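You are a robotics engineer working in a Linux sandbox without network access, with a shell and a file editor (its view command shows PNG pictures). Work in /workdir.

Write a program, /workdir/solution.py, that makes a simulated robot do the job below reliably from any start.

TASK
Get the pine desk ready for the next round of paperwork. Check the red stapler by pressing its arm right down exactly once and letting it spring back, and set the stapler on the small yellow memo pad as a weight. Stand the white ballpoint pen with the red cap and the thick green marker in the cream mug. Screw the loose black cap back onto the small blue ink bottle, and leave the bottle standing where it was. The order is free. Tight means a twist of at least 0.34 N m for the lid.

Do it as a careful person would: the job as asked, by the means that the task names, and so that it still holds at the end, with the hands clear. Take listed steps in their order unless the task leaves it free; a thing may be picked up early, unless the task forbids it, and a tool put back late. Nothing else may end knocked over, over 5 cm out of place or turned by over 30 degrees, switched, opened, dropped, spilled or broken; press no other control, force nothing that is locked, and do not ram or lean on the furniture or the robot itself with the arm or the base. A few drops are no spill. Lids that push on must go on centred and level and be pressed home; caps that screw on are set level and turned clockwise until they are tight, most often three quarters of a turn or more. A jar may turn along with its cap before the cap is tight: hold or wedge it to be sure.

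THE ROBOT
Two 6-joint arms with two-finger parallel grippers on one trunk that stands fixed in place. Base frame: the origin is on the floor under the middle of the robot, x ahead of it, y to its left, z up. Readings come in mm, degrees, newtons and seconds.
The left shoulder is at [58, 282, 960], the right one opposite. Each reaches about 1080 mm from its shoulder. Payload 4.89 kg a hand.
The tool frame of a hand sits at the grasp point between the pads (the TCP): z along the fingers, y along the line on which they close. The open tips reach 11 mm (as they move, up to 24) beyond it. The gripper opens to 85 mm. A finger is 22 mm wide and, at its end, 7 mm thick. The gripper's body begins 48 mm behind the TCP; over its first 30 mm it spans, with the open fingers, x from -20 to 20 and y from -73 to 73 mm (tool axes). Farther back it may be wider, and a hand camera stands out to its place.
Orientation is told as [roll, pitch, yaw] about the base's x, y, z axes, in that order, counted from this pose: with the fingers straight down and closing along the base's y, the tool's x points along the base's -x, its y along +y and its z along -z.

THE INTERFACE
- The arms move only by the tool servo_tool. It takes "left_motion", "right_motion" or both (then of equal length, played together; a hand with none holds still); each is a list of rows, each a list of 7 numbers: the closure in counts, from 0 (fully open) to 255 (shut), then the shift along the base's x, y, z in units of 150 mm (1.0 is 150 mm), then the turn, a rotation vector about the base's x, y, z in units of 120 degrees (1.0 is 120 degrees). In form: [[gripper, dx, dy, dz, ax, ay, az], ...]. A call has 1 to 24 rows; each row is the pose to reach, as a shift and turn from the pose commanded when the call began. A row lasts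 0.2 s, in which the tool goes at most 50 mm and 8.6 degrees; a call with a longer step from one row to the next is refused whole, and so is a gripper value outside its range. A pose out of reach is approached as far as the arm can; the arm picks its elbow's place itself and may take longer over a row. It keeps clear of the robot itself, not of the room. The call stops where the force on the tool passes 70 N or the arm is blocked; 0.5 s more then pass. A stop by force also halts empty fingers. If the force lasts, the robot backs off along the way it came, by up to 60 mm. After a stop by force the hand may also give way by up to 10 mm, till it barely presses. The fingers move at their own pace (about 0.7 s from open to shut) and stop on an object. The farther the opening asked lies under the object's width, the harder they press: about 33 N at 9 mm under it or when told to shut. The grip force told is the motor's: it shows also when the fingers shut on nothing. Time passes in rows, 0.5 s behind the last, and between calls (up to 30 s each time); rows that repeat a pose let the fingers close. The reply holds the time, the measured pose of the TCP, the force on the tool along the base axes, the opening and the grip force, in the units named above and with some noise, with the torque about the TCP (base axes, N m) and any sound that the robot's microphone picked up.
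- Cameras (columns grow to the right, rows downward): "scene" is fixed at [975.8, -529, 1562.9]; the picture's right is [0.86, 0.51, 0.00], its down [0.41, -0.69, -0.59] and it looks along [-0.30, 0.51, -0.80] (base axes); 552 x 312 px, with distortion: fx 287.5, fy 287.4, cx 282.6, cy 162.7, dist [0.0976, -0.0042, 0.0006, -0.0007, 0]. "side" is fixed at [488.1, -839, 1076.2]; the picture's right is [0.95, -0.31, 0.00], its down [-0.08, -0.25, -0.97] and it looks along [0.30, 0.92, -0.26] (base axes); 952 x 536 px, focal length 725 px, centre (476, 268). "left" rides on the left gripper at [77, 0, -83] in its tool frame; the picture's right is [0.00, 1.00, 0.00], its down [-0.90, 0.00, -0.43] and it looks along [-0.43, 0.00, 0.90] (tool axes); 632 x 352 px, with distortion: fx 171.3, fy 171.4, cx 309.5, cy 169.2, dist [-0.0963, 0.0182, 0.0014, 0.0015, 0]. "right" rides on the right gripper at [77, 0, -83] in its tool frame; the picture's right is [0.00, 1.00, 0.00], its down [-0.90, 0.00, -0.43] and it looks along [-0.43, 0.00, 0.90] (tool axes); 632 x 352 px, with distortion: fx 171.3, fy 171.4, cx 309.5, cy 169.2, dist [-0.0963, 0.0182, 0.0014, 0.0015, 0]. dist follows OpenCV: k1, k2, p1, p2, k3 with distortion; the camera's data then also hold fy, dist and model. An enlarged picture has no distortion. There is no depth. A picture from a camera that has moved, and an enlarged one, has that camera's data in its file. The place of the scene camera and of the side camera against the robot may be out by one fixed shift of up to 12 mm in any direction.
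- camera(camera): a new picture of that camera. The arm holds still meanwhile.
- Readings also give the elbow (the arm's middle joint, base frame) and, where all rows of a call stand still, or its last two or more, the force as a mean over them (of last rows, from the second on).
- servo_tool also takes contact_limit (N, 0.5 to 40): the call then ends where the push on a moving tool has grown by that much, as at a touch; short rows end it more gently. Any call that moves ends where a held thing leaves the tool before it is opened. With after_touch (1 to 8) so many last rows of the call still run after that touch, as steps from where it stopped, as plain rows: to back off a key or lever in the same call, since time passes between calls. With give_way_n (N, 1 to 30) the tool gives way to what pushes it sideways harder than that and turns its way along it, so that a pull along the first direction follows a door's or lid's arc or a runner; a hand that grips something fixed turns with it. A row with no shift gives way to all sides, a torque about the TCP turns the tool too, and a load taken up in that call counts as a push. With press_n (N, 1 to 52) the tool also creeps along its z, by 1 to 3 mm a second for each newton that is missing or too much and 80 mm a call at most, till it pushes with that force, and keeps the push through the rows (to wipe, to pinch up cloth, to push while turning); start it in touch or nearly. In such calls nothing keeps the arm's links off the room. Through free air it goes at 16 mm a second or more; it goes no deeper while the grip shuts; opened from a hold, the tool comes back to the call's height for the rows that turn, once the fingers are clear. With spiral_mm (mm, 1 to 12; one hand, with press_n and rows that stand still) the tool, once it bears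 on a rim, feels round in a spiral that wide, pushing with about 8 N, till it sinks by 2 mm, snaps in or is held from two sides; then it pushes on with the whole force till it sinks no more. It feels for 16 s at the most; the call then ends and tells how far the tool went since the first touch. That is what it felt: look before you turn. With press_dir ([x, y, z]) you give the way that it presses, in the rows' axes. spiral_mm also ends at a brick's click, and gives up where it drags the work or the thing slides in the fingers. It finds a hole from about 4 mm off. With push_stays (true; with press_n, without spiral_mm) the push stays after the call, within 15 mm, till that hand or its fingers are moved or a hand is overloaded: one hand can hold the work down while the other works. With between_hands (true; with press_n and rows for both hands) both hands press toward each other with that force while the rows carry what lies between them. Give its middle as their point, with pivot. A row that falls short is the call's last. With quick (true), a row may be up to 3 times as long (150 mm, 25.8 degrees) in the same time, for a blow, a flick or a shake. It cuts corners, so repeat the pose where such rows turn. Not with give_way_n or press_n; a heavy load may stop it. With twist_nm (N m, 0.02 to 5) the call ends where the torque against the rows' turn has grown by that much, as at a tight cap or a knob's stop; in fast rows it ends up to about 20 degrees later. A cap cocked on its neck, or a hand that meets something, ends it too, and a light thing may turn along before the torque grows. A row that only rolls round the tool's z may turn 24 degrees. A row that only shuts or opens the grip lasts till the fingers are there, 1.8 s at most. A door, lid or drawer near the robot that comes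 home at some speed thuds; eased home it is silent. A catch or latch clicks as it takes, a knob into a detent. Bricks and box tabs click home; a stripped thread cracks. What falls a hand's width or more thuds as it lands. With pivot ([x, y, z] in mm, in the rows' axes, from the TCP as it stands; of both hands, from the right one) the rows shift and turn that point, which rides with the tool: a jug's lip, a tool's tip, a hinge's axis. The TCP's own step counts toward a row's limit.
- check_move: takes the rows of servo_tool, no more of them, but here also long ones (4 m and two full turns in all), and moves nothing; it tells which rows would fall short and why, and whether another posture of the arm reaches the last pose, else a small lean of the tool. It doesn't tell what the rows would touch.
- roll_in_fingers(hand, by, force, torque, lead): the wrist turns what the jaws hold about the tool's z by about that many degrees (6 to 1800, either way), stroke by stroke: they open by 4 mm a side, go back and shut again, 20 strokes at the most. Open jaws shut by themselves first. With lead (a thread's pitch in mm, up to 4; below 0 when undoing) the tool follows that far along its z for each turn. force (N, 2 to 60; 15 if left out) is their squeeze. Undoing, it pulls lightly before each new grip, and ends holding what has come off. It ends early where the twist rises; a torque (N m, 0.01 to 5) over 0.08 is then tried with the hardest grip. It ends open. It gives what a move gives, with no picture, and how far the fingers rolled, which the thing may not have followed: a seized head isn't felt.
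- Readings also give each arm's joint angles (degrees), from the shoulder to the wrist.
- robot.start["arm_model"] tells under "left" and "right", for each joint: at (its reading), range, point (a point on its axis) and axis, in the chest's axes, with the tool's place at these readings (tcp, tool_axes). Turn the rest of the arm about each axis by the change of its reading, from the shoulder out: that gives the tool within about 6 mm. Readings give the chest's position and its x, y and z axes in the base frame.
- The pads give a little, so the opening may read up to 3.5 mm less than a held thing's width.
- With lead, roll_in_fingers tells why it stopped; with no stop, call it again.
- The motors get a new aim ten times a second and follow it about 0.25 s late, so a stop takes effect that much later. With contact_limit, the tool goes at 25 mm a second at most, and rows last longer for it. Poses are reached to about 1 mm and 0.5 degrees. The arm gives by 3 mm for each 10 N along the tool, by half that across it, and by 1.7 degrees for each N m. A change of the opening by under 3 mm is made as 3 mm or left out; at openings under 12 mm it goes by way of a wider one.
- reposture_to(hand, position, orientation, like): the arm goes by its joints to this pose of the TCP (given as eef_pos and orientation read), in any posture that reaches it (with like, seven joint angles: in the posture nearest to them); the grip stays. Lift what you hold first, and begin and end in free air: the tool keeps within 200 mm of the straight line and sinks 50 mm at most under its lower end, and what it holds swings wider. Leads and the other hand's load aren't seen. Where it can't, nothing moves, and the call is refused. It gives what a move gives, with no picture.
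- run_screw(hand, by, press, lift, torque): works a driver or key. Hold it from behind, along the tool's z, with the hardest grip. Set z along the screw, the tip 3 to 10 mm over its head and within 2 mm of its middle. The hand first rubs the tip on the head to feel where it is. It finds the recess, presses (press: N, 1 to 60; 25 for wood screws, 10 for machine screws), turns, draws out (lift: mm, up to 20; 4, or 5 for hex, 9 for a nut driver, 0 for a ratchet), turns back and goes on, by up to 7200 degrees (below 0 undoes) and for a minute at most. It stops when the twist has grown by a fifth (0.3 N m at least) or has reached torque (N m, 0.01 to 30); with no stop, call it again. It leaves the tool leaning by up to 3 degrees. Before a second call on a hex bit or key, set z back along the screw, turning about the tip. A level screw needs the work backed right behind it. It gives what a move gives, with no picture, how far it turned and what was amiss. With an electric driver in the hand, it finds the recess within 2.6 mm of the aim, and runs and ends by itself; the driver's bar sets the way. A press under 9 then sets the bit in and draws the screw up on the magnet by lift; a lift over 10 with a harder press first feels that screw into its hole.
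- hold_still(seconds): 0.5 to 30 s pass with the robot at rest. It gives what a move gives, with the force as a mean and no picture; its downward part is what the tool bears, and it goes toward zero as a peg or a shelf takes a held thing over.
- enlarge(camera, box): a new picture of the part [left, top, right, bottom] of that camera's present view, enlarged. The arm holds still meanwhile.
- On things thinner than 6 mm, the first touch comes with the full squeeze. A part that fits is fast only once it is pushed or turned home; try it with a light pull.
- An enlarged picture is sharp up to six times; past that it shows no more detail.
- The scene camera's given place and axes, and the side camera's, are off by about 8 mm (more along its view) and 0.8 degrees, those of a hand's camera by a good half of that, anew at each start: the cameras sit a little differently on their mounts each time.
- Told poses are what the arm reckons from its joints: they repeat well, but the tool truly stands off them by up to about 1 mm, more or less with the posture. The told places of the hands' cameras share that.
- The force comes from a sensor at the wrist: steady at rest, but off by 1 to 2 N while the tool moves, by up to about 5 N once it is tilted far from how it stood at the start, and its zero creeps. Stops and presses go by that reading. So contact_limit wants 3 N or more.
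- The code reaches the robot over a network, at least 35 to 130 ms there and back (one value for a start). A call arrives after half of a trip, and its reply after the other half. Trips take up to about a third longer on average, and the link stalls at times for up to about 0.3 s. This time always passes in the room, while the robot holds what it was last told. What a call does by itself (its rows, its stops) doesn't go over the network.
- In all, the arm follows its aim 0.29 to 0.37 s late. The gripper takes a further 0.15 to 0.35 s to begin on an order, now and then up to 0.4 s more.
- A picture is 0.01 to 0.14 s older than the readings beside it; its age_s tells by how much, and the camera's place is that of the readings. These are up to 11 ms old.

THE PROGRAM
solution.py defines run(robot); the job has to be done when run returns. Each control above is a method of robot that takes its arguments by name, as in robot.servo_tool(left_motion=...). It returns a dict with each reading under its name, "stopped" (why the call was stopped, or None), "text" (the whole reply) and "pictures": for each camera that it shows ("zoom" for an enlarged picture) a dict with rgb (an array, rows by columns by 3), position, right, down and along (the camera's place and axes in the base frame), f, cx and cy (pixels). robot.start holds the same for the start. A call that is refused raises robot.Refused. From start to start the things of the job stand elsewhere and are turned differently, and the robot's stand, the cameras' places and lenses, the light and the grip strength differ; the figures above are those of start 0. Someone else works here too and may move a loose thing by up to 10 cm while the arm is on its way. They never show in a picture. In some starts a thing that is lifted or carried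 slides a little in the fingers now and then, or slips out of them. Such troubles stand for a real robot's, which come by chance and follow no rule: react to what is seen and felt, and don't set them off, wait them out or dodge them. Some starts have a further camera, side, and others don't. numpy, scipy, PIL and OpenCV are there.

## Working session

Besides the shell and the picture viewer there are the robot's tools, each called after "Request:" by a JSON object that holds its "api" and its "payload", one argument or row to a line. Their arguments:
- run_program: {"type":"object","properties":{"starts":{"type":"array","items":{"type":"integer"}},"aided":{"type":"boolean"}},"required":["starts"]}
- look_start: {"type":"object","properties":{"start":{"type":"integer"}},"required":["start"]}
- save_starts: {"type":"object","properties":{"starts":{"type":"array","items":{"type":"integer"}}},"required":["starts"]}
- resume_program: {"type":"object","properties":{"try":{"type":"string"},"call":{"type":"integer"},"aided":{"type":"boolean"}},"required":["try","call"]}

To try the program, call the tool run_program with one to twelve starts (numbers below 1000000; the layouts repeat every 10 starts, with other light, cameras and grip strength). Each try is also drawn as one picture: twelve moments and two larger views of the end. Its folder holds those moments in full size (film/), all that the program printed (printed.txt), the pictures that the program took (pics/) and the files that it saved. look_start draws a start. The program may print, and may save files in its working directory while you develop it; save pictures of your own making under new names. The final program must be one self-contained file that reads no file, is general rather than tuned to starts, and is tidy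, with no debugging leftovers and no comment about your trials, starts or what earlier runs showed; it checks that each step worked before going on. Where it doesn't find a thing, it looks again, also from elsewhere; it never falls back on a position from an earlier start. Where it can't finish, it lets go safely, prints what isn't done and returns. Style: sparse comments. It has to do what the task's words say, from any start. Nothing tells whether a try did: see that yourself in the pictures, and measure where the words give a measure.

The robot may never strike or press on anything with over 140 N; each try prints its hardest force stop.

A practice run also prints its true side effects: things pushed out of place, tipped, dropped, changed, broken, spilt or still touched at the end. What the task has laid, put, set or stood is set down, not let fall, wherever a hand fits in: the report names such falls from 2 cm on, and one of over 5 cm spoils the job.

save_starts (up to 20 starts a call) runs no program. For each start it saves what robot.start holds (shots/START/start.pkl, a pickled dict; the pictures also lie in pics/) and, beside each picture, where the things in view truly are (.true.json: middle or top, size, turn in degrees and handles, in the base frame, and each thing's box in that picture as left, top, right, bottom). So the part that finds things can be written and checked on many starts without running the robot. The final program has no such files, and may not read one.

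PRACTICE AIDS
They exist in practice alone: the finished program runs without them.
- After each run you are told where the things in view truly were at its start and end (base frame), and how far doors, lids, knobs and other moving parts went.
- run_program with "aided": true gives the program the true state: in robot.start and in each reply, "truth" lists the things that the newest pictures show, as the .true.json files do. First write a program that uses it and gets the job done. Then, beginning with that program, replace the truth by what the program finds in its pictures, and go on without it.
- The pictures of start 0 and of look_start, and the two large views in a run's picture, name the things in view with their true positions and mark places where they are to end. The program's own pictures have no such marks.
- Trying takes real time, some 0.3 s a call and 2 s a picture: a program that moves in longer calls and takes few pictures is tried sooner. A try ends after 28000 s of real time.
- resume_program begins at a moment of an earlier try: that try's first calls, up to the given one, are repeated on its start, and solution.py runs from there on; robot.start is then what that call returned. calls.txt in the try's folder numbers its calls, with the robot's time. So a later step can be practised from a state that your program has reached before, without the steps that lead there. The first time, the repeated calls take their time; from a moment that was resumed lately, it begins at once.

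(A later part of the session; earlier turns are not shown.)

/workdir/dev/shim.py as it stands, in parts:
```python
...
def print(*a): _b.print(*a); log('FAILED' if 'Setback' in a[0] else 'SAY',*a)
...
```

Request:
{"api": "run_program", "payload": {
  "starts": [60,61,62,63,64,65,66,67,68,69]
}}

```text
start 60: the program ran to its end; ended at 353 s after 208 calls; force stops 0; side effects: none; picture: runs/041_start60/film.png
truly, at the start (base frame, mm): stapler arm middle [843.0, -35.0, 791.0], turned to -0.0 degrees (shut 0.0, open 7.0); stapler middle [849.0, -35.0, 771.0], turned -92.0 degrees; memo pad middle [874.0, 134.0, 758.0], turned -92.0 degrees; ballpoint pen middle [736.0, -140.0, 759.0], turned 88.0 degrees; mug top [783.0, -233.0, 761.0], turned -92.0 degrees; marker middle [777.0, -373.0, 761.0], turned 96.0 degrees; ink bottle middle [748.0, 312.0, 781.0], turned -30.0 degrees; mug middle [782.0, -251.0, 802.0], turned -92.0 degrees; lid middle [743.0, 98.0, 760.0], turned -92.0 degrees; green phone stand back rest middle [981.0, 218.0, 804.0], turned to 27.0 degrees (shut 10.0, open 84.0); tape dispenser middle [790.0, 601.0, 786.0], turned 178.0 degrees; tape roll middle [791.0, 638.0, 794.0], turned -92.0 degrees; blue phone stand back rest middle [975.0, -324.0, 804.0], turned to 27.0 degrees (shut 10.0, open 84.0); green phone stand middle [982.0, 218.0, 761.0], turned -92.0 degrees; letter middle [932.0, 570.0, 808.0], turned -2.0 degrees; letter middle [932.0, 580.0, 815.0], turned -2.0 degrees
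truly, at the end (base frame, mm): stapler arm middle [873.0, 129.0, 799.0], turned to -0.0 degrees (shut 0.0, open 7.0); stapler middle [873.0, 135.0, 779.0], turned -2.0 degrees; memo pad middle [874.0, 135.0, 758.0], turned -92.0 degrees; ballpoint pen middle [795.0, -245.0, 822.0], turned 7.0 degrees; mug top [783.0, -233.0, 761.0], turned -92.0 degrees; marker middle [793.0, -232.0, 823.0], turned 96.0 degrees; ink bottle middle [748.0, 314.0, 781.0], turned -40.0 degrees; lid middle [748.0, 314.0, 805.0], turned 46.0 degrees; mug middle [782.0, -251.0, 802.0], turned -92.0 degrees; tape dispenser middle [790.0, 601.0, 786.0], turned 178.0 degrees
truly, parts that move: stapler arm turns from 0 (shut) to 7 (open) degrees: -0 at the start, -0 to 7.3 on the way, -0 at the end; green phone stand back rest turns from 10 (shut) to 84 (open) degrees: 27 at the start, 27 to 27 on the way, 27 at the end; blue phone stand back rest turns from 10 (shut) to 84 (open) degrees: 27 at the start, 27 to 27 on the way, 27 at the end; mouse left button slides from 0 (shut) to 2 (open) mm: -0 at the start, -0 to -0 on the way, -0 at the end; memo holder jaw turns from 0 (shut) to 25 (open) degrees: -0 at the start, -0 to -0 on the way, -0 at the end; answering machine page key slides from 0 (shut) to 2 (open) mm: -0 at the start, -0 to -0 on the way, -0 at the end; mouse right button slides from 0 (shut) to 2 (open) mm: -0 at the start, -0 to -0 on the way, -0 at the end; keyboard number pad zero key slides from 0 (shut) to 3 (open) mm: -0 at the start, -0 to -0 on the way, -0 at the end
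The desk is ready.

start 61: the program ran to its end; ended at 430 s after 265 calls; force stops 0; side effects: none; picture: runs/041_start61/film.png
truly, at the start (base frame, mm): stapler arm middle [856.0, -113.0, 786.0], turned to -0.0 degrees (shut 0.0, open 7.0); stapler middle [862.0, -113.0, 766.0], turned -97.0 degrees; memo pad middle [902.0, 53.0, 753.0], turned -97.0 degrees; ballpoint pen middle [740.0, -209.0, 754.0], turned 83.0 degrees; mug top [779.0, -305.0, 756.0], turned -97.0 degrees; marker middle [841.0, -496.0, 757.0], turned 117.0 degrees; ink bottle middle [935.0, 262.0, 776.0], turned -4.0 degrees; mug middle [777.0, -323.0, 797.0], turned -97.0 degrees; blue phone stand back rest middle [962.0, -412.0, 800.0], turned to 27.0 degrees (shut 10.0, open 84.0); lid middle [768.0, 29.0, 755.0], turned -97.0 degrees; blue phone stand middle [962.0, -412.0, 756.0], turned -112.0 degrees; memory stick middle [741.0, -517.0, 634.0], turned -97.0 degrees; keyboard number pad zero key middle [1011.0, -280.0, 769.0], slid to -0.0 (shut 0.0, open 3.0); keyboard number pad three key middle [1026.0, -320.0, 769.0], slid to -0.0 (shut 0.0, open 3.0); keyboard number pad two key middle [1028.0, -301.0, 769.0], slid to -0.0 (shut 0.0, open 3.0); keyboard right key middle [1015.0, -245.0, 769.0], slid to -0.0 (shut 0.0, open 3.0)
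truly, at the end (base frame, mm): stapler arm middle [900.0, 43.0, 794.0], turned to -0.0 degrees (shut 0.0, open 7.0); stapler middle [901.0, 49.0, 774.0], turned -7.0 degrees; memo pad middle [902.0, 53.0, 753.0], turned -97.0 degrees; ballpoint pen middle [790.0, -291.0, 818.0], turned -3.0 degrees; mug top [779.0, -305.0, 756.0], turned -97.0 degrees; marker middle [789.0, -304.0, 819.0], turned -91.0 degrees; ink bottle middle [936.0, 262.0, 776.0], turned -5.0 degrees; mug middle [777.0, -323.0, 797.0], turned -97.0 degrees
truly, parts that move: stapler arm turns from 0 (shut) to 7 (open) degrees: -0 at the start, -0 to 7.3 on the way, -0 at the end; blue phone stand back rest turns from 10 (shut) to 84 (open) degrees: 27 at the start, 27 to 27 on the way, 27 at the end; keyboard number pad zero key slides from 0 (shut) to 3 (open) mm: -0 at the start, -0 to -0 on the way, -0 at the end; keyboard number pad three key slides from 0 (shut) to 3 (open) mm: -0 at the start, -0 to -0 on the way, -0 at the end; keyboard number pad two key slides from 0 (shut) to 3 (open) mm: -0 at the start, -0 to -0 on the way, -0 at the end; keyboard right key slides from 0 (shut) to 3 (open) mm: -0 at the start, -0 to -0 on the way, -0 at the end; keyboard number pad one key slides from 0 (shut) to 3 (open) mm: -0 at the start, -0 to -0 on the way, -0 at the end; mouse left button slides from 0 (shut) to 2 (open) mm: -0 at the start, -0 to -0 on the way, -0 at the end
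Setback: the right arm was stopped: stopped in row 4 (right hand): the held thing left the tool; the commanded pose is now the measured one
The desk is ready.

start 62: the program ran to its end; ended at 378 s after 227 calls; force stops 0; side effects: none; picture: runs/041_start62/film.png
truly, at the start (base frame, mm): stapler arm middle [905.0, -22.0, 785.0], turned to -0.0 degrees (shut 0.0, open 7.0); stapler middle [911.0, -22.0, 765.0], turned -93.0 degrees; memo pad middle [941.0, 146.0, 752.0], turned -93.0 degrees; ballpoint pen middle [795.0, -125.0, 753.0], turned 87.0 degrees; mug top [840.0, -219.0, 755.0], turned -93.0 degrees; marker middle [817.0, -610.0, 755.0], turned 70.0 degrees; ink bottle middle [898.0, 385.0, 775.0], turned -133.0 degrees; mug middle [839.0, -236.0, 796.0], turned -93.0 degrees; lid middle [809.0, 114.0, 754.0], turned -93.0 degrees; blue phone stand back rest middle [1029.0, -315.0, 798.0], turned to 27.0 degrees (shut 10.0, open 84.0)
truly, at the end (base frame, mm): stapler arm middle [938.0, 142.0, 793.0], turned to -0.0 degrees (shut 0.0, open 7.0); stapler middle [942.0, 147.0, 773.0], turned -34.0 degrees; memo pad middle [942.0, 146.0, 752.0], turned -93.0 degrees; ballpoint pen middle [828.0, -208.0, 816.0], turned 94.0 degrees; mug top [840.0, -219.0, 755.0], turned -93.0 degrees; marker middle [851.0, -213.0, 818.0], turned 81.0 degrees; ink bottle middle [899.0, 385.0, 775.0], turned -139.0 degrees; mug middle [839.0, -236.0, 796.0], turned -93.0 degrees; lid middle [899.0, 385.0, 799.0], turned 62.0 degrees
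truly, parts that move: stapler arm turns from 0 (shut) to 7 (open) degrees: -0 at the start, -0 to 7.3 on the way, -0 at the end; blue phone stand back rest turns from 10 (shut) to 84 (open) degrees: 27 at the start, 27 to 27 on the way, 27 at the end; mouse left button slides from 0 (shut) to 2 (open) mm: -0 at the start, -0 to -0 on the way, -0 at the end; mouse right button slides from 0 (shut) to 2 (open) mm: -0 at the start, -0 to -0 on the way, -0 at the end; keyboard number pad zero key slides from 0 (shut) to 3 (open) mm: -0 at the start, -0 to -0 on the way, -0 at the end; keyboard number pad three key slides from 0 (shut) to 3 (open) mm: -0 at the start, -0 to -0 on the way, -0 at the end; keyboard number pad two key slides from 0 (shut) to 3 (open) mm: -0 at the start, -0 to -0 on the way, -0 at the end; keyboard right key slides from 0 (shut) to 3 (open) mm: -0 at the start, -0 to -0 on the way, -0 at the end
The desk is ready.

start 63: the program ran to its end; ended at 383 s after 232 calls; force stops 0; side effects: none; picture: runs/041_start63/film.png
truly, at the start (base frame, mm): stapler arm middle [882.0, -78.0, 780.0], turned to -0.0 degrees (shut 0.0, open 7.0); stapler middle [888.0, -79.0, 760.0], turned -97.0 degrees; memo pad middle [928.0, 87.0, 747.0], turned -97.0 degrees; ballpoint pen middle [766.0, -175.0, 748.0], turned 83.0 degrees; mug top [806.0, -271.0, 750.0], turned -97.0 degrees; marker middle [815.0, -573.0, 750.0], turned 9.0 degrees; ink bottle middle [834.0, 265.0, 770.0], turned -176.0 degrees; lid middle [794.0, 63.0, 749.0], turned -97.0 degrees; mug middle [803.0, -289.0, 791.0], turned -97.0 degrees
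truly, at the end (base frame, mm): stapler arm middle [923.0, 85.0, 788.0], turned to -0.0 degrees (shut 0.0, open 7.0); stapler middle [928.0, 87.0, 768.0], turned -67.0 degrees; memo pad middle [928.0, 87.0, 747.0], turned -97.0 degrees; ballpoint pen middle [824.0, -281.0, 815.0], turned -37.0 degrees; mug top [805.0, -271.0, 750.0], turned -97.0 degrees; marker middle [816.0, -266.0, 813.0], turned 93.0 degrees; ink bottle middle [834.0, 267.0, 770.0], turned -177.0 degrees; mug middle [803.0, -289.0, 791.0], turned -97.0 degrees; lid middle [834.0, 267.0, 794.0], turned 91.0 degrees
truly, parts that move: stapler arm turns from 0 (shut) to 7 (open) degrees: -0 at the start, -0 to 7.3 on the way, -0 at the end; blue phone stand back rest turns from 10 (shut) to 84 (open) degrees: 27 at the start, 27 to 27 on the way, 27 at the end; mouse left button slides from 0 (shut) to 2 (open) mm: -0 at the start, -0 to -0 on the way, -0 at the end; mouse right button slides from 0 (shut) to 2 (open) mm: -0 at the start, -0 to -0 on the way, -0 at the end; memo holder jaw turns from 0 (shut) to 25 (open) degrees: -0 at the start, -0 to -0 on the way, -0 at the end; answering machine page key slides from 0 (shut) to 2 (open) mm: -0 at the start, -0 to -0 on the way, -0 at the end; keyboard number pad zero key slides from 0 (shut) to 3 (open) mm: -0 at the start, -0 to -0 on the way, -0 at the end; keyboard right key slides from 0 (shut) to 3 (open) mm: -0 at the start, -0 to -0 on the way, -0 at the end
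The desk is ready.

start 64: the program ran to its end; ended at 370 s after 231 calls; force stops 0; side effects: none; picture: runs/041_start64/film.png
truly, at the start (base frame, mm): stapler arm middle [886.0, -35.0, 792.0], turned to -0.0 degrees (shut 0.0, open 7.0); stapler middle [893.0, -35.0, 773.0], turned -91.0 degrees; memo pad middle [917.0, 135.0, 760.0], turned -91.0 degrees; ballpoint pen middle [780.0, -141.0, 760.0], turned 89.0 degrees; mug top [828.0, -233.0, 763.0], turned -91.0 degrees; marker middle [744.0, -610.0, 763.0], turned -18.0 degrees; ink bottle middle [802.0, 390.0, 782.0], turned -75.0 degrees; mug middle [827.0, -251.0, 803.0], turned -91.0 degrees; blue phone stand back rest middle [1020.0, -323.0, 806.0], turned to 27.0 degrees (shut 10.0, open 84.0); blue phone stand middle [1021.0, -323.0, 763.0], turned -106.0 degrees; memory stick middle [810.0, -448.0, 641.0], turned -91.0 degrees; keyboard number pad zero key middle [1057.0, -187.0, 776.0], slid to -0.0 (shut 0.0, open 3.0); lid middle [786.0, 98.0, 761.0], turned -91.0 degrees; keyboard number pad three key middle [1075.0, -225.0, 776.0], slid to -0.0 (shut 0.0, open 3.0); keyboard right key middle [1058.0, -152.0, 776.0], slid to -0.0 (shut 0.0, open 3.0); keyboard number pad two key middle [1075.0, -206.0, 776.0], slid to -0.0 (shut 0.0, open 3.0)
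truly, at the end (base frame, mm): stapler arm middle [914.0, 130.0, 800.0], turned to -0.0 degrees (shut 0.0, open 7.0); stapler middle [917.0, 135.0, 781.0], turned -31.0 degrees; memo pad middle [917.0, 135.0, 760.0], turned -91.0 degrees; ballpoint pen middle [838.0, -243.0, 823.0], turned -35.0 degrees; mug top [828.0, -233.0, 763.0], turned -91.0 degrees; marker middle [838.0, -230.0, 825.0], turned -91.0 degrees; ink bottle middle [801.0, 391.0, 782.0], turned -85.0 degrees; lid middle [801.0, 391.0, 807.0], turned 58.0 degrees; mug middle [827.0, -251.0, 803.0], turned -91.0 degrees
truly, parts that move: stapler arm turns from 0 (shut) to 7 (open) degrees: -0 at the start, -0 to 7.3 on the way, -0 at the end; blue phone stand back rest turns from 10 (shut) to 84 (open) degrees: 27 at the start, 27 to 27 on the way, 27 at the end; keyboard number pad zero key slides from 0 (shut) to 3 (open) mm: -0 at the start, -0 to -0 on the way, -0 at the end; keyboard number pad three key slides from 0 (shut) to 3 (open) mm: -0 at the start, -0 to -0 on the way, -0 at the end; keyboard right key slides from 0 (shut) to 3 (open) mm: -0 at the start, -0 to -0 on the way, -0 at the end; keyboard number pad two key slides from 0 (shut) to 3 (open) mm: -0 at the start, -0 to -0 on the way, -0 at the end; keyboard down key slides from 0 (shut) to 3 (open) mm: -0 at the start, -0 to -0 on the way, -0 at the end; mouse left button slides from 0 (shut) to 2 (open) mm: -0 at the start, -0 to -0 on the way, -0 at the end
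The desk is ready.

start 65: the program ran to its end; ended at 386 s after 228 calls; force stops 0; side effects: none; picture: runs/041_start65/film.png
truly, at the start (base frame, mm): stapler arm middle [848.0, 122.0, 784.0], turned to -0.0 degrees (shut 0.0, open 7.0); stapler middle [854.0, 123.0, 764.0], turned -85.0 degrees; memo pad middle [859.0, 294.0, 751.0], turned -85.0 degrees; ballpoint pen middle [754.0, 5.0, 752.0], turned 95.0 degrees; mug top [812.0, -82.0, 754.0], turned -85.0 degrees; marker middle [940.0, -311.0, 754.0], turned 173.0 degrees; ink bottle middle [723.0, 398.0, 774.0], turned -110.0 degrees; lid middle [733.0, 243.0, 753.0], turned -85.0 degrees; mug middle [813.0, -99.0, 795.0], turned -85.0 degrees; green phone stand back rest middle [955.0, 390.0, 797.0], turned to 27.0 degrees (shut 10.0, open 84.0)
truly, at the end (base frame, mm): stapler arm middle [860.0, 289.0, 792.0], turned to -0.0 degrees (shut 0.0, open 7.0); stapler middle [859.0, 295.0, 772.0], turned 5.0 degrees; memo pad middle [859.0, 294.0, 751.0], turned -85.0 degrees; ballpoint pen middle [825.0, -71.0, 815.0], turned -3.0 degrees; mug top [813.0, -81.0, 754.0], turned -87.0 degrees; marker middle [822.0, -86.0, 817.0], turned -82.0 degrees; ink bottle middle [722.0, 398.0, 774.0], turned -116.0 degrees; lid middle [722.0, 398.0, 798.0], turned 94.0 degrees
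truly, parts that move: stapler arm turns from 0 (shut) to 7 (open) degrees: -0 at the start, -0 to 7.3 on the way, -0 at the end; green phone stand back rest turns from 10 (shut) to 84 (open) degrees: 27 at the start, 27 to 27 on the way, 27 at the end; pine desk right first drawer slides from 0 (shut) to 400 (open) mm: 0 at the start, 0 to 0 on the way, 0 at the end; mouse right button slides from 0 (shut) to 2 (open) mm: -0 at the start, -0 to -0 on the way, -0 at the end; mouse left button slides from 0 (shut) to 2 (open) mm: -0 at the start, -0 to -0 on the way, -0 at the end; memo holder jaw turns from 0 (shut) to 25 (open) degrees: -0 at the start, -0 to -0 on the way, -0 at the end; blue phone stand back rest turns from 10 (shut) to 84 (open) degrees: 27 at the start, 27 to 27 on the way, 27 at the end; keyboard number pad zero key slides from 0 (shut) to 3 (open) mm: -0 at the start, -0 to -0 on the way, -0 at the end
The desk is ready.

start 66: the program ran to its end; ended at 419 s after 254 calls; force stops 0; side effects: none; picture: runs/041_start66/film.png
truly, at the start (base frame, mm): stapler arm middle [907.0, -30.0, 796.0], turned to -0.0 degrees (shut 0.0, open 7.0); stapler middle [913.0, -30.0, 777.0], turned -94.0 degrees; memo pad middle [946.0, 138.0, 764.0], turned -94.0 degrees; ballpoint pen middle [794.0, -130.0, 764.0], turned 86.0 degrees; mug top [837.0, -225.0, 767.0], turned -94.0 degrees; marker middle [885.0, -394.0, 767.0], turned -126.0 degrees; ink bottle middle [946.0, 352.0, 786.0], turned -72.0 degrees; mug middle [836.0, -243.0, 807.0], turned -94.0 degrees
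truly, at the end (base frame, mm): stapler arm middle [940.0, 135.0, 804.0], turned to -0.0 degrees (shut 0.0, open 7.0); stapler middle [945.0, 138.0, 785.0], turned -65.0 degrees; memo pad middle [946.0, 138.0, 764.0], turned -94.0 degrees; ballpoint pen middle [825.0, -213.0, 828.0], turned 91.0 degrees; mug top [837.0, -225.0, 767.0], turned -94.0 degrees; marker middle [849.0, -220.0, 829.0], turned 81.0 degrees; ink bottle middle [947.0, 353.0, 786.0], turned -83.0 degrees; mug middle [836.0, -243.0, 807.0], turned -94.0 degrees
truly, parts that move: stapler arm turns from 0 (shut) to 7 (open) degrees: -0 at the start, -0 to 7.3 on the way, -0 at the end; blue phone stand back rest turns from 10 (shut) to 84 (open) degrees: 27 at the start, 27 to 27 on the way, 27 at the end; mouse left button slides from 0 (shut) to 2 (open) mm: -0 at the start, -0 to -0 on the way, -0 at the end; mouse right button slides from 0 (shut) to 2 (open) mm: -0 at the start, -0 to -0 on the way, -0 at the end; memo holder jaw turns from 0 (shut) to 25 (open) degrees: -0 at the start, -0 to -0 on the way, -0 at the end; keyboard number pad zero key slides from 0 (shut) to 3 (open) mm: -0 at the start, -0 to -0 on the way, -0 at the end; keyboard number pad three key slides from 0 (shut) to 3 (open) mm: -0 at the start, -0 to -0 on the way, -0 at the end; keyboard number pad two key slides from 0 (shut) to 3 (open) mm: -0 at the start, -0 to -0 on the way, -0 at the end
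The desk is ready.

start 67: the program ran to its end; ended at 429 s after 263 calls; force stops 0; side effects: none; picture: runs/041_start67/film.png
truly, at the start (base frame, mm): stapler arm middle [848.0, -38.0, 779.0], turned to -0.0 degrees (shut 0.0, open 7.0); stapler middle [854.0, -38.0, 759.0], turned -92.0 degrees; memo pad middle [881.0, 131.0, 746.0], turned -92.0 degrees; ballpoint pen middle [740.0, -143.0, 747.0], turned 88.0 degrees; mug top [786.0, -236.0, 749.0], turned -92.0 degrees; marker middle [750.0, -603.0, 750.0], turned -40.0 degrees; ink bottle middle [749.0, 379.0, 769.0], turned 104.0 degrees; mug middle [785.0, -254.0, 790.0], turned -92.0 degrees; lid middle [749.0, 96.0, 748.0], turned -92.0 degrees; blue phone stand back rest middle [977.0, -328.0, 793.0], turned to 27.0 degrees (shut 10.0, open 84.0); green phone stand back rest middle [989.0, 213.0, 793.0], turned to 27.0 degrees (shut 10.0, open 84.0)
truly, at the end (base frame, mm): stapler arm middle [881.0, 121.0, 787.0], turned to -0.0 degrees (shut 0.0, open 7.0); stapler middle [881.0, 128.0, 767.0], turned -3.0 degrees; memo pad middle [881.0, 131.0, 746.0], turned -92.0 degrees; ballpoint pen middle [796.0, -246.0, 810.0], turned -34.0 degrees; mug top [786.0, -236.0, 749.0], turned -92.0 degrees; marker middle [796.0, -233.0, 812.0], turned -92.0 degrees; ink bottle middle [748.0, 379.0, 769.0], turned 96.0 degrees; lid middle [748.0, 379.0, 794.0], turned 121.0 degrees; mug middle [785.0, -254.0, 790.0], turned -92.0 degrees
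truly, parts that move: stapler arm turns from 0 (shut) to 7 (open) degrees: -0 at the start, -0 to 7.3 on the way, -0 at the end; blue phone stand back rest turns from 10 (shut) to 84 (open) degrees: 27 at the start, 27 to 27 on the way, 27 at the end; green phone stand back rest turns from 10 (shut) to 84 (open) degrees: 27 at the start, 27 to 27 on the way, 27 at the end; mouse left button slides from 0 (shut) to 2 (open) mm: -0 at the start, -0 to -0 on the way, -0 at the end; mouse right button slides from 0 (shut) to 2 (open) mm: -0 at the start, -0 to -0 on the way, -0 at the end; memo holder jaw turns from 0 (shut) to 25 (open) degrees: -0 at the start, -0 to -0 on the way, -0 at the end; keyboard number pad zero key slides from 0 (shut) to 3 (open) mm: -0 at the start, -0 to -0 on the way, -0 at the end; keyboard number pad three key slides from 0 (shut) to 3 (open) mm: -0 at the start, -0 to -0 on the way, -0 at the end
Setback: the pen is no longer under the hand
The desk is ready.

start 68: the program ran to its end; ended at 369 s after 227 calls; force stops 0; side effects: none; picture: runs/041_start68/film.png
truly, at the start (base frame, mm): stapler arm middle [887.0, 22.0, 783.0], turned to -0.0 degrees (shut 0.0, open 7.0); stapler middle [893.0, 22.0, 763.0], turned -89.0 degrees; memo pad middle [910.0, 192.0, 750.0], turned -89.0 degrees; ballpoint pen middle [784.0, -89.0, 751.0], turned 91.0 degrees; mug top [836.0, -179.0, 753.0], turned -89.0 degrees; marker middle [812.0, -406.0, 754.0], turned 77.0 degrees; ink bottle middle [880.0, 289.0, 773.0], turned -51.0 degrees; lid middle [781.0, 150.0, 752.0], turned -89.0 degrees; mug middle [836.0, -197.0, 794.0], turned -89.0 degrees; green phone stand back rest middle [1014.0, 281.0, 797.0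], turned to 27.0 degrees (shut 10.0, open 84.0)
truly, at the end (base frame, mm): stapler arm middle [905.0, 188.0, 791.0], turned to -0.0 degrees (shut 0.0, open 7.0); stapler middle [911.0, 191.0, 771.0], turned -59.0 degrees; memo pad middle [910.0, 192.0, 750.0], turned -89.0 degrees; ballpoint pen middle [829.0, -193.0, 814.0], turned -104.0 degrees; mug top [836.0, -179.0, 753.0], turned -89.0 degrees; marker middle [853.0, -181.0, 820.0], turned 119.0 degrees; ink bottle middle [878.0, 290.0, 773.0], turned -57.0 degrees; lid middle [878.0, 290.0, 798.0], turned 43.0 degrees; mug middle [836.0, -197.0, 794.0], turned -89.0 degrees
truly, parts that move: stapler arm turns from 0 (shut) to 7 (open) degrees: -0 at the start, -0 to 7.3 on the way, -0 at the end; green phone stand back rest turns from 10 (shut) to 84 (open) degrees: 27 at the start, 27 to 27 on the way, 27 at the end; blue phone stand back rest turns from 10 (shut) to 84 (open) degrees: 27 at the start, 27 to 27 on the way, 27 at the end; mouse left button slides from 0 (shut) to 2 (open) mm: -0 at the start, -0 to -0 on the way, -0 at the end; mouse right button slides from 0 (shut) to 2 (open) mm: -0 at the start, -0 to -0 on the way, -0 at the end; pine desk right first drawer slides from 0 (shut) to 400 (open) mm: 0 at the start, 0 to 0 on the way, 0 at the end; memo holder jaw turns from 0 (shut) to 25 (open) degrees: -0 at the start, -0 to -0 on the way, -0 at the end; keyboard number pad zero key slides from 0 (shut) to 3 (open) mm: -0 at the start, -0 to -0 on the way, -0 at the end
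The desk is ready.

start 69: the program ran to its end; ended at 377 s after 228 calls; force stops 0; side effects: none; picture: runs/041_start69/film.png
truly, at the start (base frame, mm): stapler arm middle [871.0, 24.0, 796.0], turned to -0.0 degrees (shut 0.0, open 7.0); stapler middle [877.0, 24.0, 777.0], turned -93.0 degrees; memo pad middle [906.0, 193.0, 764.0], turned -93.0 degrees; ballpoint pen middle [762.0, -79.0, 764.0], turned 87.0 degrees; mug top [808.0, -173.0, 767.0], turned -93.0 degrees; marker middle [743.0, -536.0, 767.0], turned 71.0 degrees; ink bottle middle [887.0, 413.0, 786.0], turned -44.0 degrees; mug middle [807.0, -191.0, 807.0], turned -93.0 degrees; lid middle [774.0, 159.0, 765.0], turned -93.0 degrees
truly, at the end (base frame, mm): stapler arm middle [900.0, 190.0, 804.0], turned to -0.0 degrees (shut 0.0, open 7.0); stapler middle [905.0, 193.0, 785.0], turned -63.0 degrees; memo pad middle [906.0, 193.0, 764.0], turned -93.0 degrees; ballpoint pen middle [818.0, -165.0, 827.0], turned 22.0 degrees; mug top [808.0, -173.0, 767.0], turned -93.0 degrees; marker middle [817.0, -177.0, 829.0], turned 88.0 degrees; ink bottle middle [886.0, 413.0, 786.0], turned -45.0 degrees; mug middle [807.0, -191.0, 807.0], turned -93.0 degrees; lid middle [886.0, 413.0, 811.0], turned 93.0 degrees
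truly, parts that move: stapler arm turns from 0 (shut) to 7 (open) degrees: -0 at the start, -0 to 7.3 on the way, -0 at the end; blue phone stand back rest turns from 10 (shut) to 84 (open) degrees: 27 at the start, 27 to 27 on the way, 27 at the end; memo holder jaw turns from 0 (shut) to 25 (open) degrees: -0 at the start, -0 to -0 on the way, -0 at the end; pine desk right first drawer slides from 0 (shut) to 400 (open) mm: 0 at the start, 0 to 0 on the way, 0 at the end; keyboard number pad three key slides from 0 (shut) to 3 (open) mm: -0 at the start, -0 to -0 on the way, -0 at the end; keyboard number pad zero key slides from 0 (shut) to 3 (open) mm: -0 at the start, -0 to -0 on the way, -0 at the end; keyboard number pad two key slides from 0 (shut) to 3 (open) mm: -0 at the start, -0 to -0 on the way, -0 at the end; answering machine page key slides from 0 (shut) to 2 (open) mm: -0 at the start, -0 to -0 on the way, -0 at the end
The desk is ready.
```

```bash
cd /workdir && cmp final.py solution.py; for s in 0 1 2 3 4 5 6 7 8 9; do echo -n "6$s:$(grep -c hold_still runs/041_start6$s/calls.txt):"; grep hold_still runs/041_start6$s/calls.txt | tail -1 | cut -d' ' -f1; done | xargs; grep enlarge runs/041_start61/calls.txt | cut -d' ' -f1 | xargs; python3 - <<'E'
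import glob,cv2,numpy as np
rows=[]
for s in range(60,70):
    f=sorted(glob.glob(f'/workdir/runs/041_start{s}/pics/*zoom*.png'))
    ims=[cv2.imread(x) for x in f[-14:]]
    yel=[i for i,m in enumerate(ims) if cv2.inRange(cv2.cvtColor(m,cv2.COLOR_BGR2HSV),(21,150,80),(32,255,255)).mean()>2]
    k=yel[-1]
    rows.append(np.hstack([cv2.resize(ims[i],(240,150),interpolation=cv2.INTER_AREA) for i in (k-1,k,-1)]))
cv2.imwrite('/workdir/v/b.png',np.hstack([np.vstack(rows[:5]),np.vstack(rows[5:])]))
E
cat > solution.py <<'E'
import numpy as np
def run(robot):
    c=np.array([t for t in robot.camera(camera='right')['truth'] if t['name']=='ink bottle'][0]['centre'])
    def tw():
        v=[]
        for _ in range(8):
            r=robot.hold_still(seconds=1.0)
            v.append(-r['right_moment'][2]-np.cross(np.array(r['right_eef_pos'])-c,r['right_contact_force'])[2]/1000)
        return np.mean(v)
    a=tw(); robot.servo_tool(left_motion=[[123,0,0,0,0,0,0]]); print('twist held',round(a-tw(),2))
E
```

```text
60:21:105 61:19:112 62:19:112 63:20:114 64:21:116 65:21:116 66:21:140 67:19:116 68:20:114 69:21:116
3 5 7 9 11 14 16 18 20 22 27 29 32 36 43 49 52 61 122 124 127 135 138 141 158 161 164 168 174 177 179 182 190 192 194 196 198 201 203 205 207 209 212 214 217 223 227 229 231 233 236 241 245 247 250 252 255 257 259 261
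```

View /workdir/v/b.png

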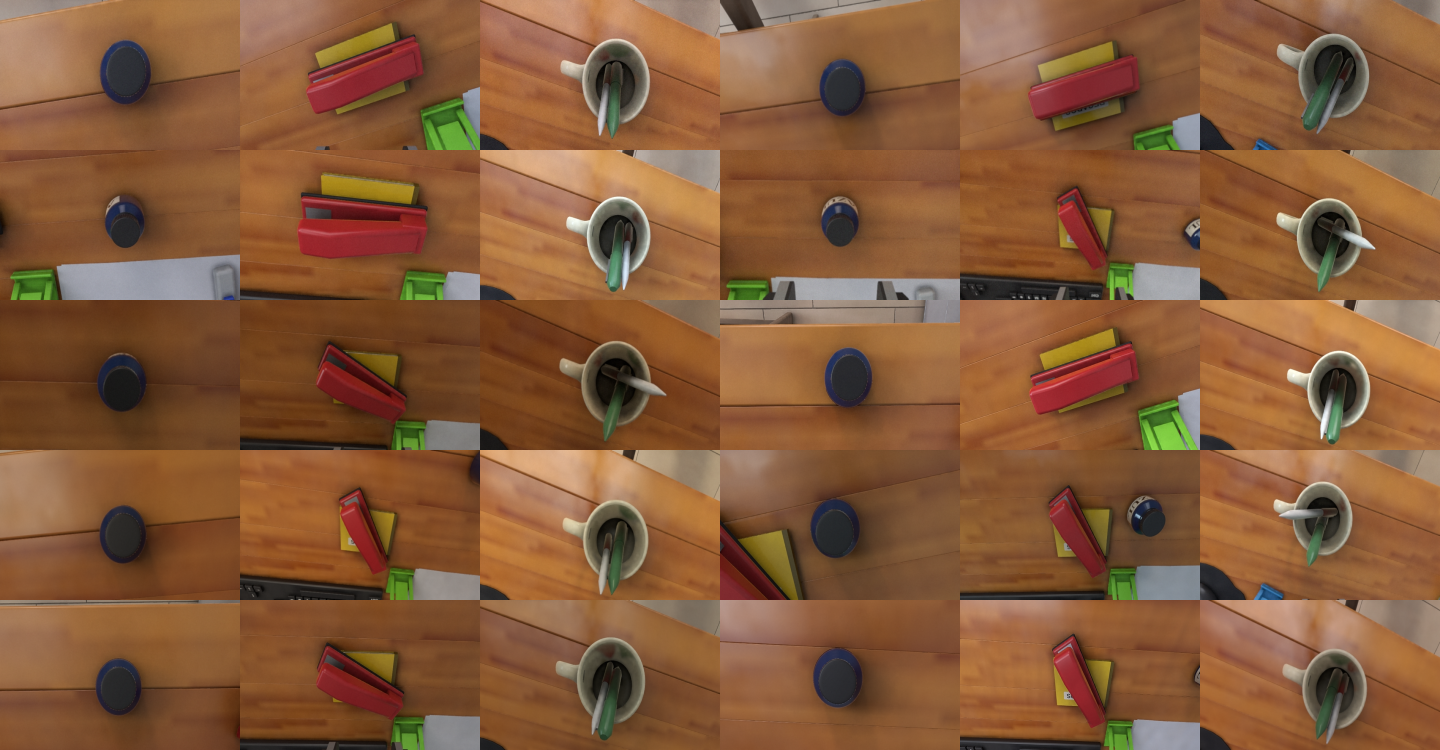

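```bash
cd /workdir && ls -la && echo ---- && cat solution.py && echo ---- && wc final.py && cat src/*.py | cmp - final.py && echo same
```

```text
total 216
drwxr-xr-x  14 agent agent  4096 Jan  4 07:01 .
drwxr-xr-x  22 root  root   4096 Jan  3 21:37 ..
-rw-r--r--   1 agent agent  3006 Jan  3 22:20 M.pkl
drwxr-xr-x   2 agent agent  4096 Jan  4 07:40 __pycache__
-rw-r--r--   1 agent agent   453 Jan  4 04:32 chk.py
drwxr-xr-x   2 agent agent  4096 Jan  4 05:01 dev
-rw-r--r--   1 agent agent   379 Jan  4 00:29 ed.py
-rwxr-xr-x   1 agent agent   237 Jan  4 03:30 ev
-rw-r--r--   1 agent agent 57778 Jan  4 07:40 final.py
-rwxr-xr-x   1 agent agent   257 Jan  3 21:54 lg
-rwxr-xr-x   1 agent agent   114 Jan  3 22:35 mk
-rwxr-xr-x   1 agent agent   391 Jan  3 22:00 mont
-rw-r--r--   1 agent agent  1186 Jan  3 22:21 off.py
drwxr-xr-x   2 agent agent  4096 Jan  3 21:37 pics
drwxr-xr-x 140 agent agent  4096 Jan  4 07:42 runs
drwxr-xr-x  22 agent agent  4096 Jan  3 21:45 shots
-rw-r--r--   1 agent agent   483 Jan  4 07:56 solution.py
drwxr-xr-x   2 agent agent  4096 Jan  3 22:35 src
drwxr-xr-x   2 agent agent  4096 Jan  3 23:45 src_v1
drwxr-xr-x   2 agent agent  4096 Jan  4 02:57 src_v2
drwxr-xr-x   2 agent agent  4096 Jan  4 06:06 src_v3
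drwxr-xr-x   2 agent agent  4096 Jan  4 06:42 src_v4
drwxr-xr-x   3 agent agent  4096 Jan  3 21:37 start0
-rw-r--r--   1 agent agent   956 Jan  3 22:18 t1.py
-rw-r--r--   1 agent agent   803 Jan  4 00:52 t10.py
-rw-r--r--   1 agent agent   986 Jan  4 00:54 t11.py
-rw-r--r--   1 agent agent   761 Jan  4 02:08 t12.py
-rw-r--r--   1 agent agent   570 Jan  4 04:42 t13.py
-rw-r--r--   1 agent agent   892 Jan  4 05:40 t14.py
-rw-r--r--   1 agent agent  1560 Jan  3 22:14 t2.py
-rw-r--r--   1 agent agent  1430 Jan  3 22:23 t3.py
-rw-r--r--   1 agent agent  1103 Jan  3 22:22 t4.py
-rw-r--r--   1 agent agent  1083 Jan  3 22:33 t5.py
-rw-r--r--   1 agent agent   426 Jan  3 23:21 t6.py
-rw-r--r--   1 agent agent   708 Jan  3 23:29 t7.py
-rw-r--r--   1 agent agent   530 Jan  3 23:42 t8.py
-rw-r--r--   1 agent agent   965 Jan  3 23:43 t9.py
-rw-r--r--   1 agent agent   322 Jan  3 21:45 truth.py
drwxr-xr-x   2 agent agent  4096 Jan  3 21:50 v
----
import numpy as np
def run(robot):
    c=np.array([t for t in robot.camera(camera='right')['truth'] if t['name']=='ink bottle'][0]['centre'])
    def tw():
        v=[]
        for _ in range(8):
            r=robot.hold_still(seconds=1.0)
            v.append(-r['right_moment'][2]-np.cross(np.array(r['right_eef_pos'])-c,r['right_contact_force'])[2]/1000)
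        return np.mean(v)
    a=tw(); robot.servo_tool(left_motion=[[123,0,0,0,0,0,0]]); print('twist held',round(a-tw(),2))
----
 1281  6832 57778 final.py
same
```

Request:
{"api": "resume_program", "payload": {
  "try": "041_start60",
  "call": 105,
  "aided": true
}}

```text
start 60: the program ran to its end; ended at 212 s after 18 calls; force stops 0; side effects: ink bottle n1 is still touched; picture: runs/042_start60/film.png
truly, at the start (base frame, mm): stapler arm middle [843.0, -35.0, 791.0], turned to -0.0 degrees (shut 0.0, open 7.0); stapler middle [849.0, -35.0, 771.0], turned -92.0 degrees; memo pad middle [874.0, 134.0, 758.0], turned -92.0 degrees; ballpoint pen middle [736.0, -140.0, 759.0], turned 88.0 degrees; mug top [783.0, -233.0, 761.0], turned -92.0 degrees; marker middle [777.0, -373.0, 761.0], turned 96.0 degrees; ink bottle middle [748.0, 312.0, 781.0], turned -30.0 degrees; mug middle [782.0, -251.0, 802.0], turned -92.0 degrees; lid middle [743.0, 98.0, 760.0], turned -92.0 degrees; green phone stand back rest middle [981.0, 218.0, 804.0], turned to 27.0 degrees (shut 10.0, open 84.0); tape dispenser middle [790.0, 601.0, 786.0], turned 178.0 degrees; tape roll middle [791.0, 638.0, 794.0], turned -92.0 degrees; blue phone stand back rest middle [975.0, -324.0, 804.0], turned to 27.0 degrees (shut 10.0, open 84.0); green phone stand middle [982.0, 218.0, 761.0], turned -92.0 degrees; letter middle [932.0, 570.0, 808.0], turned -2.0 degrees; letter middle [932.0, 580.0, 815.0], turned -2.0 degrees
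truly, at the end (base frame, mm): stapler arm middle [843.0, -35.0, 791.0], turned to -0.0 degrees (shut 0.0, open 7.0); stapler middle [849.0, -35.0, 771.0], turned -92.0 degrees; memo pad middle [874.0, 134.0, 758.0], turned -92.0 degrees; ballpoint pen middle [736.0, -140.0, 759.0], turned 88.0 degrees; mug top [783.0, -233.0, 761.0], turned -92.0 degrees; marker middle [777.0, -373.0, 761.0], turned 96.0 degrees; ink bottle middle [748.0, 314.0, 781.0], turned -40.0 degrees; lid middle [748.0, 314.0, 805.0], turned 46.0 degrees; green phone stand middle [982.0, 218.0, 761.0], turned -92.0 degrees; green phone stand back rest middle [981.0, 218.0, 804.0], turned to 27.0 degrees (shut 10.0, open 84.0); pine desk left first drawer middle [914.0, 463.0, 628.0], slid to 0.0 (shut 0.0, open 400.0); tape dispenser middle [790.0, 601.0, 786.0], turned 178.0 degrees; magnifier light switch middle [1001.0, 473.0, 774.0], slid to 0.0 (shut 0.0, open 12.0); letter middle [932.0, 570.0, 808.0], turned -2.0 degrees; keyboard control key middle [1023.0, 162.0, 774.0], slid to -0.0 (shut 0.0, open 3.0); letter middle [932.0, 580.0, 815.0], turned -2.0 degrees
truly, parts that move: stapler arm turns from 0 (shut) to 7 (open) degrees: -0 at the start, -0 to -0 on the way, -0 at the end; green phone stand back rest turns from 10 (shut) to 84 (open) degrees: 27 at the start, 27 to 27 on the way, 27 at the end; blue phone stand back rest turns from 10 (shut) to 84 (open) degrees: 27 at the start, 27 to 27 on the way, 27 at the end; mouse left button slides from 0 (shut) to 2 (open) mm: -0 at the start, -0 to -0 on the way, -0 at the end; memo holder jaw turns from 0 (shut) to 25 (open) degrees: -0 at the start, -0 to -0 on the way, -0 at the end; answering machine page key slides from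 0 (shut) to 2 (open) mm: -0 at the start, -0 to -0 on the way, -0 at the end; keyboard number pad zero key slides from 0 (shut) to 3 (open) mm: -0 at the start, -0 to -0 on the way, -0 at the end; keyboard number pad three key slides from 0 (shut) to 3 (open) mm: -0 at the start, -0 to -0 on the way, -0 at the end
twist held 0.4
```

Request:
{"api": "resume_program", "payload": {
  "try": "041_start68",
  "call": 114,
  "aided": true
}}

```text
start 68: the program ran to its end; ended at 220 s after 18 calls; force stops 0; side effects: ink bottle n1 is still touched; picture: runs/043_start68/film.png
truly, at the start (base frame, mm): stapler arm middle [887.0, 22.0, 783.0], turned to -0.0 degrees (shut 0.0, open 7.0); stapler middle [893.0, 22.0, 763.0], turned -89.0 degrees; memo pad middle [910.0, 192.0, 750.0], turned -89.0 degrees; ballpoint pen middle [784.0, -89.0, 751.0], turned 91.0 degrees; mug top [836.0, -179.0, 753.0], turned -89.0 degrees; marker middle [812.0, -406.0, 754.0], turned 77.0 degrees; ink bottle middle [880.0, 289.0, 773.0], turned -51.0 degrees; lid middle [781.0, 150.0, 752.0], turned -89.0 degrees; mug middle [836.0, -197.0, 794.0], turned -89.0 degrees; green phone stand back rest middle [1014.0, 281.0, 797.0], turned to 27.0 degrees (shut 10.0, open 84.0)
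truly, at the end (base frame, mm): stapler arm middle [887.0, 22.0, 783.0], turned to -0.0 degrees (shut 0.0, open 7.0); stapler middle [893.0, 22.0, 763.0], turned -89.0 degrees; memo pad middle [910.0, 192.0, 750.0], turned -89.0 degrees; ballpoint pen middle [784.0, -89.0, 751.0], turned 91.0 degrees; mug top [836.0, -179.0, 753.0], turned -89.0 degrees; marker middle [812.0, -406.0, 754.0], turned 77.0 degrees; ink bottle middle [795.0, 295.0, 773.0], turned -57.0 degrees; lid middle [795.0, 295.0, 798.0], turned 43.0 degrees; green phone stand back rest middle [1014.0, 281.0, 797.0], turned to 27.0 degrees (shut 10.0, open 84.0); green phone stand middle [1014.0, 281.0, 753.0], turned -89.0 degrees; keyboard control key middle [1058.0, 226.0, 766.0], slid to -0.0 (shut 0.0, open 3.0); keyboard shift key middle [1079.0, 224.0, 766.0], slid to -0.0 (shut 0.0, open 3.0); keyboard space key middle [1060.0, 111.0, 766.0], slid to -0.0 (shut 0.0, open 3.0); keyboard a key middle [1098.0, 198.0, 766.0], slid to -0.0 (shut 0.0, open 3.0); pine desk left first drawer middle [935.0, 522.0, 621.0], slid to 0.0 (shut 0.0, open 400.0); blank sheet middle [1078.0, 462.0, 747.0], its own corners [[976.0, 312.0, 747.0], [1186.0, 315.0, 747.0], [1181.0, 612.0, 747.0], [971.0, 608.0, 747.0]], 100% lying open
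truly, parts that move: stapler arm turns from 0 (shut) to 7 (open) degrees: -0 at the start, -0 to -0 on the way, -0 at the end; green phone stand back rest turns from 10 (shut) to 84 (open) degrees: 27 at the start, 27 to 27 on the way, 27 at the end; blue phone stand back rest turns from 10 (shut) to 84 (open) degrees: 27 at the start, 27 to 27 on the way, 27 at the end; mouse left button slides from 0 (shut) to 2 (open) mm: -0 at the start, -0 to -0 on the way, -0 at the end; mouse right button slides from 0 (shut) to 2 (open) mm: -0 at the start, -0 to -0 on the way, -0 at the end; pine desk right first drawer slides from 0 (shut) to 400 (open) mm: 0 at the start, 0 to 0 on the way, 0 at the end; memo holder jaw turns from 0 (shut) to 25 (open) degrees: -0 at the start, -0 to -0 on the way, -0 at the end; keyboard number pad zero key slides from 0 (shut) to 3 (open) mm: -0 at the start, -0 to -0 on the way, -0 at the end
twist held 0.46
```

Request:
{"api": "resume_program", "payload": {
  "try": "041_start61",
  "call": 112,
  "aided": true
}}

```text
start 61: the program ran to its end; ended at 213 s after 18 calls; force stops 0; side effects: ink bottle n1 is still touched; picture: runs/044_start61/film.png
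truly, at the start (base frame, mm): stapler arm middle [856.0, -113.0, 786.0], turned to -0.0 degrees (shut 0.0, open 7.0); stapler middle [862.0, -113.0, 766.0], turned -97.0 degrees; memo pad middle [902.0, 53.0, 753.0], turned -97.0 degrees; ballpoint pen middle [740.0, -209.0, 754.0], turned 83.0 degrees; mug top [779.0, -305.0, 756.0], turned -97.0 degrees; marker middle [841.0, -496.0, 757.0], turned 117.0 degrees; ink bottle middle [935.0, 262.0, 776.0], turned -4.0 degrees; mug middle [777.0, -323.0, 797.0], turned -97.0 degrees; blue phone stand back rest middle [962.0, -412.0, 800.0], turned to 27.0 degrees (shut 10.0, open 84.0); lid middle [768.0, 29.0, 755.0], turned -97.0 degrees; blue phone stand middle [962.0, -412.0, 756.0], turned -112.0 degrees; memory stick middle [741.0, -517.0, 634.0], turned -97.0 degrees; keyboard number pad zero key middle [1011.0, -280.0, 769.0], slid to -0.0 (shut 0.0, open 3.0); keyboard number pad three key middle [1026.0, -320.0, 769.0], slid to -0.0 (shut 0.0, open 3.0); keyboard number pad two key middle [1028.0, -301.0, 769.0], slid to -0.0 (shut 0.0, open 3.0); keyboard right key middle [1015.0, -245.0, 769.0], slid to -0.0 (shut 0.0, open 3.0)
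truly, at the end (base frame, mm): stapler arm middle [856.0, -113.0, 786.0], turned to -0.0 degrees (shut 0.0, open 7.0); stapler middle [862.0, -113.0, 766.0], turned -97.0 degrees; memo pad middle [902.0, 53.0, 753.0], turned -97.0 degrees; ballpoint pen middle [740.0, -209.0, 754.0], turned 83.0 degrees; mug top [779.0, -305.0, 756.0], turned -97.0 degrees; marker middle [841.0, -496.0, 757.0], turned 117.0 degrees; ink bottle middle [815.0, 233.0, 776.0], turned -5.0 degrees; lid middle [815.0, 233.0, 801.0], turned 88.0 degrees; green phone stand middle [1016.0, 127.0, 756.0], turned -97.0 degrees; green phone stand back rest middle [1016.0, 127.0, 800.0], turned to 27.0 degrees (shut 10.0, open 84.0); pine desk left first drawer middle [970.0, 377.0, 624.0], slid to 0.0 (shut 0.0, open 400.0); keyboard control key middle [1053.0, 67.0, 769.0], slid to -0.0 (shut 0.0, open 3.0); tape dispenser middle [859.0, 525.0, 781.0], turned 173.0 degrees; letter middle [998.0, 481.0, 803.0], turned -7.0 degrees; blank sheet middle [1104.0, 298.0, 750.0], its own corners [[982.0, 163.0, 750.0], [1191.0, 138.0, 750.0], [1226.0, 433.0, 750.0], [1017.0, 458.0, 750.0]], 100% lying open; blank sheet middle [1107.0, 302.0, 750.0], its own corners [[981.0, 170.0, 750.0], [1189.0, 140.0, 750.0], [1232.0, 433.0, 750.0], [1024.0, 464.0, 750.0]], 100% lying open
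truly, parts that move: stapler arm turns from 0 (shut) to 7 (open) degrees: -0 at the start, -0 to -0 on the way, -0 at the end; blue phone stand back rest turns from 10 (shut) to 84 (open) degrees: 27 at the start, 27 to 27 on the way, 27 at the end; keyboard number pad zero key slides from 0 (shut) to 3 (open) mm: -0 at the start, -0 to -0 on the way, -0 at the end; keyboard number pad three key slides from 0 (shut) to 3 (open) mm: -0 at the start, -0 to -0 on the way, -0 at the end; keyboard number pad two key slides from 0 (shut) to 3 (open) mm: -0 at the start, -0 to -0 on the way, -0 at the end; keyboard right key slides from 0 (shut) to 3 (open) mm: -0 at the start, -0 to -0 on the way, -0 at the end; keyboard number pad one key slides from 0 (shut) to 3 (open) mm: -0 at the start, -0 to -0 on the way, -0 at the end; mouse left button slides from 0 (shut) to 2 (open) mm: -0 at the start, -0 to -0 on the way, -0 at the end
twist held 0.58
```

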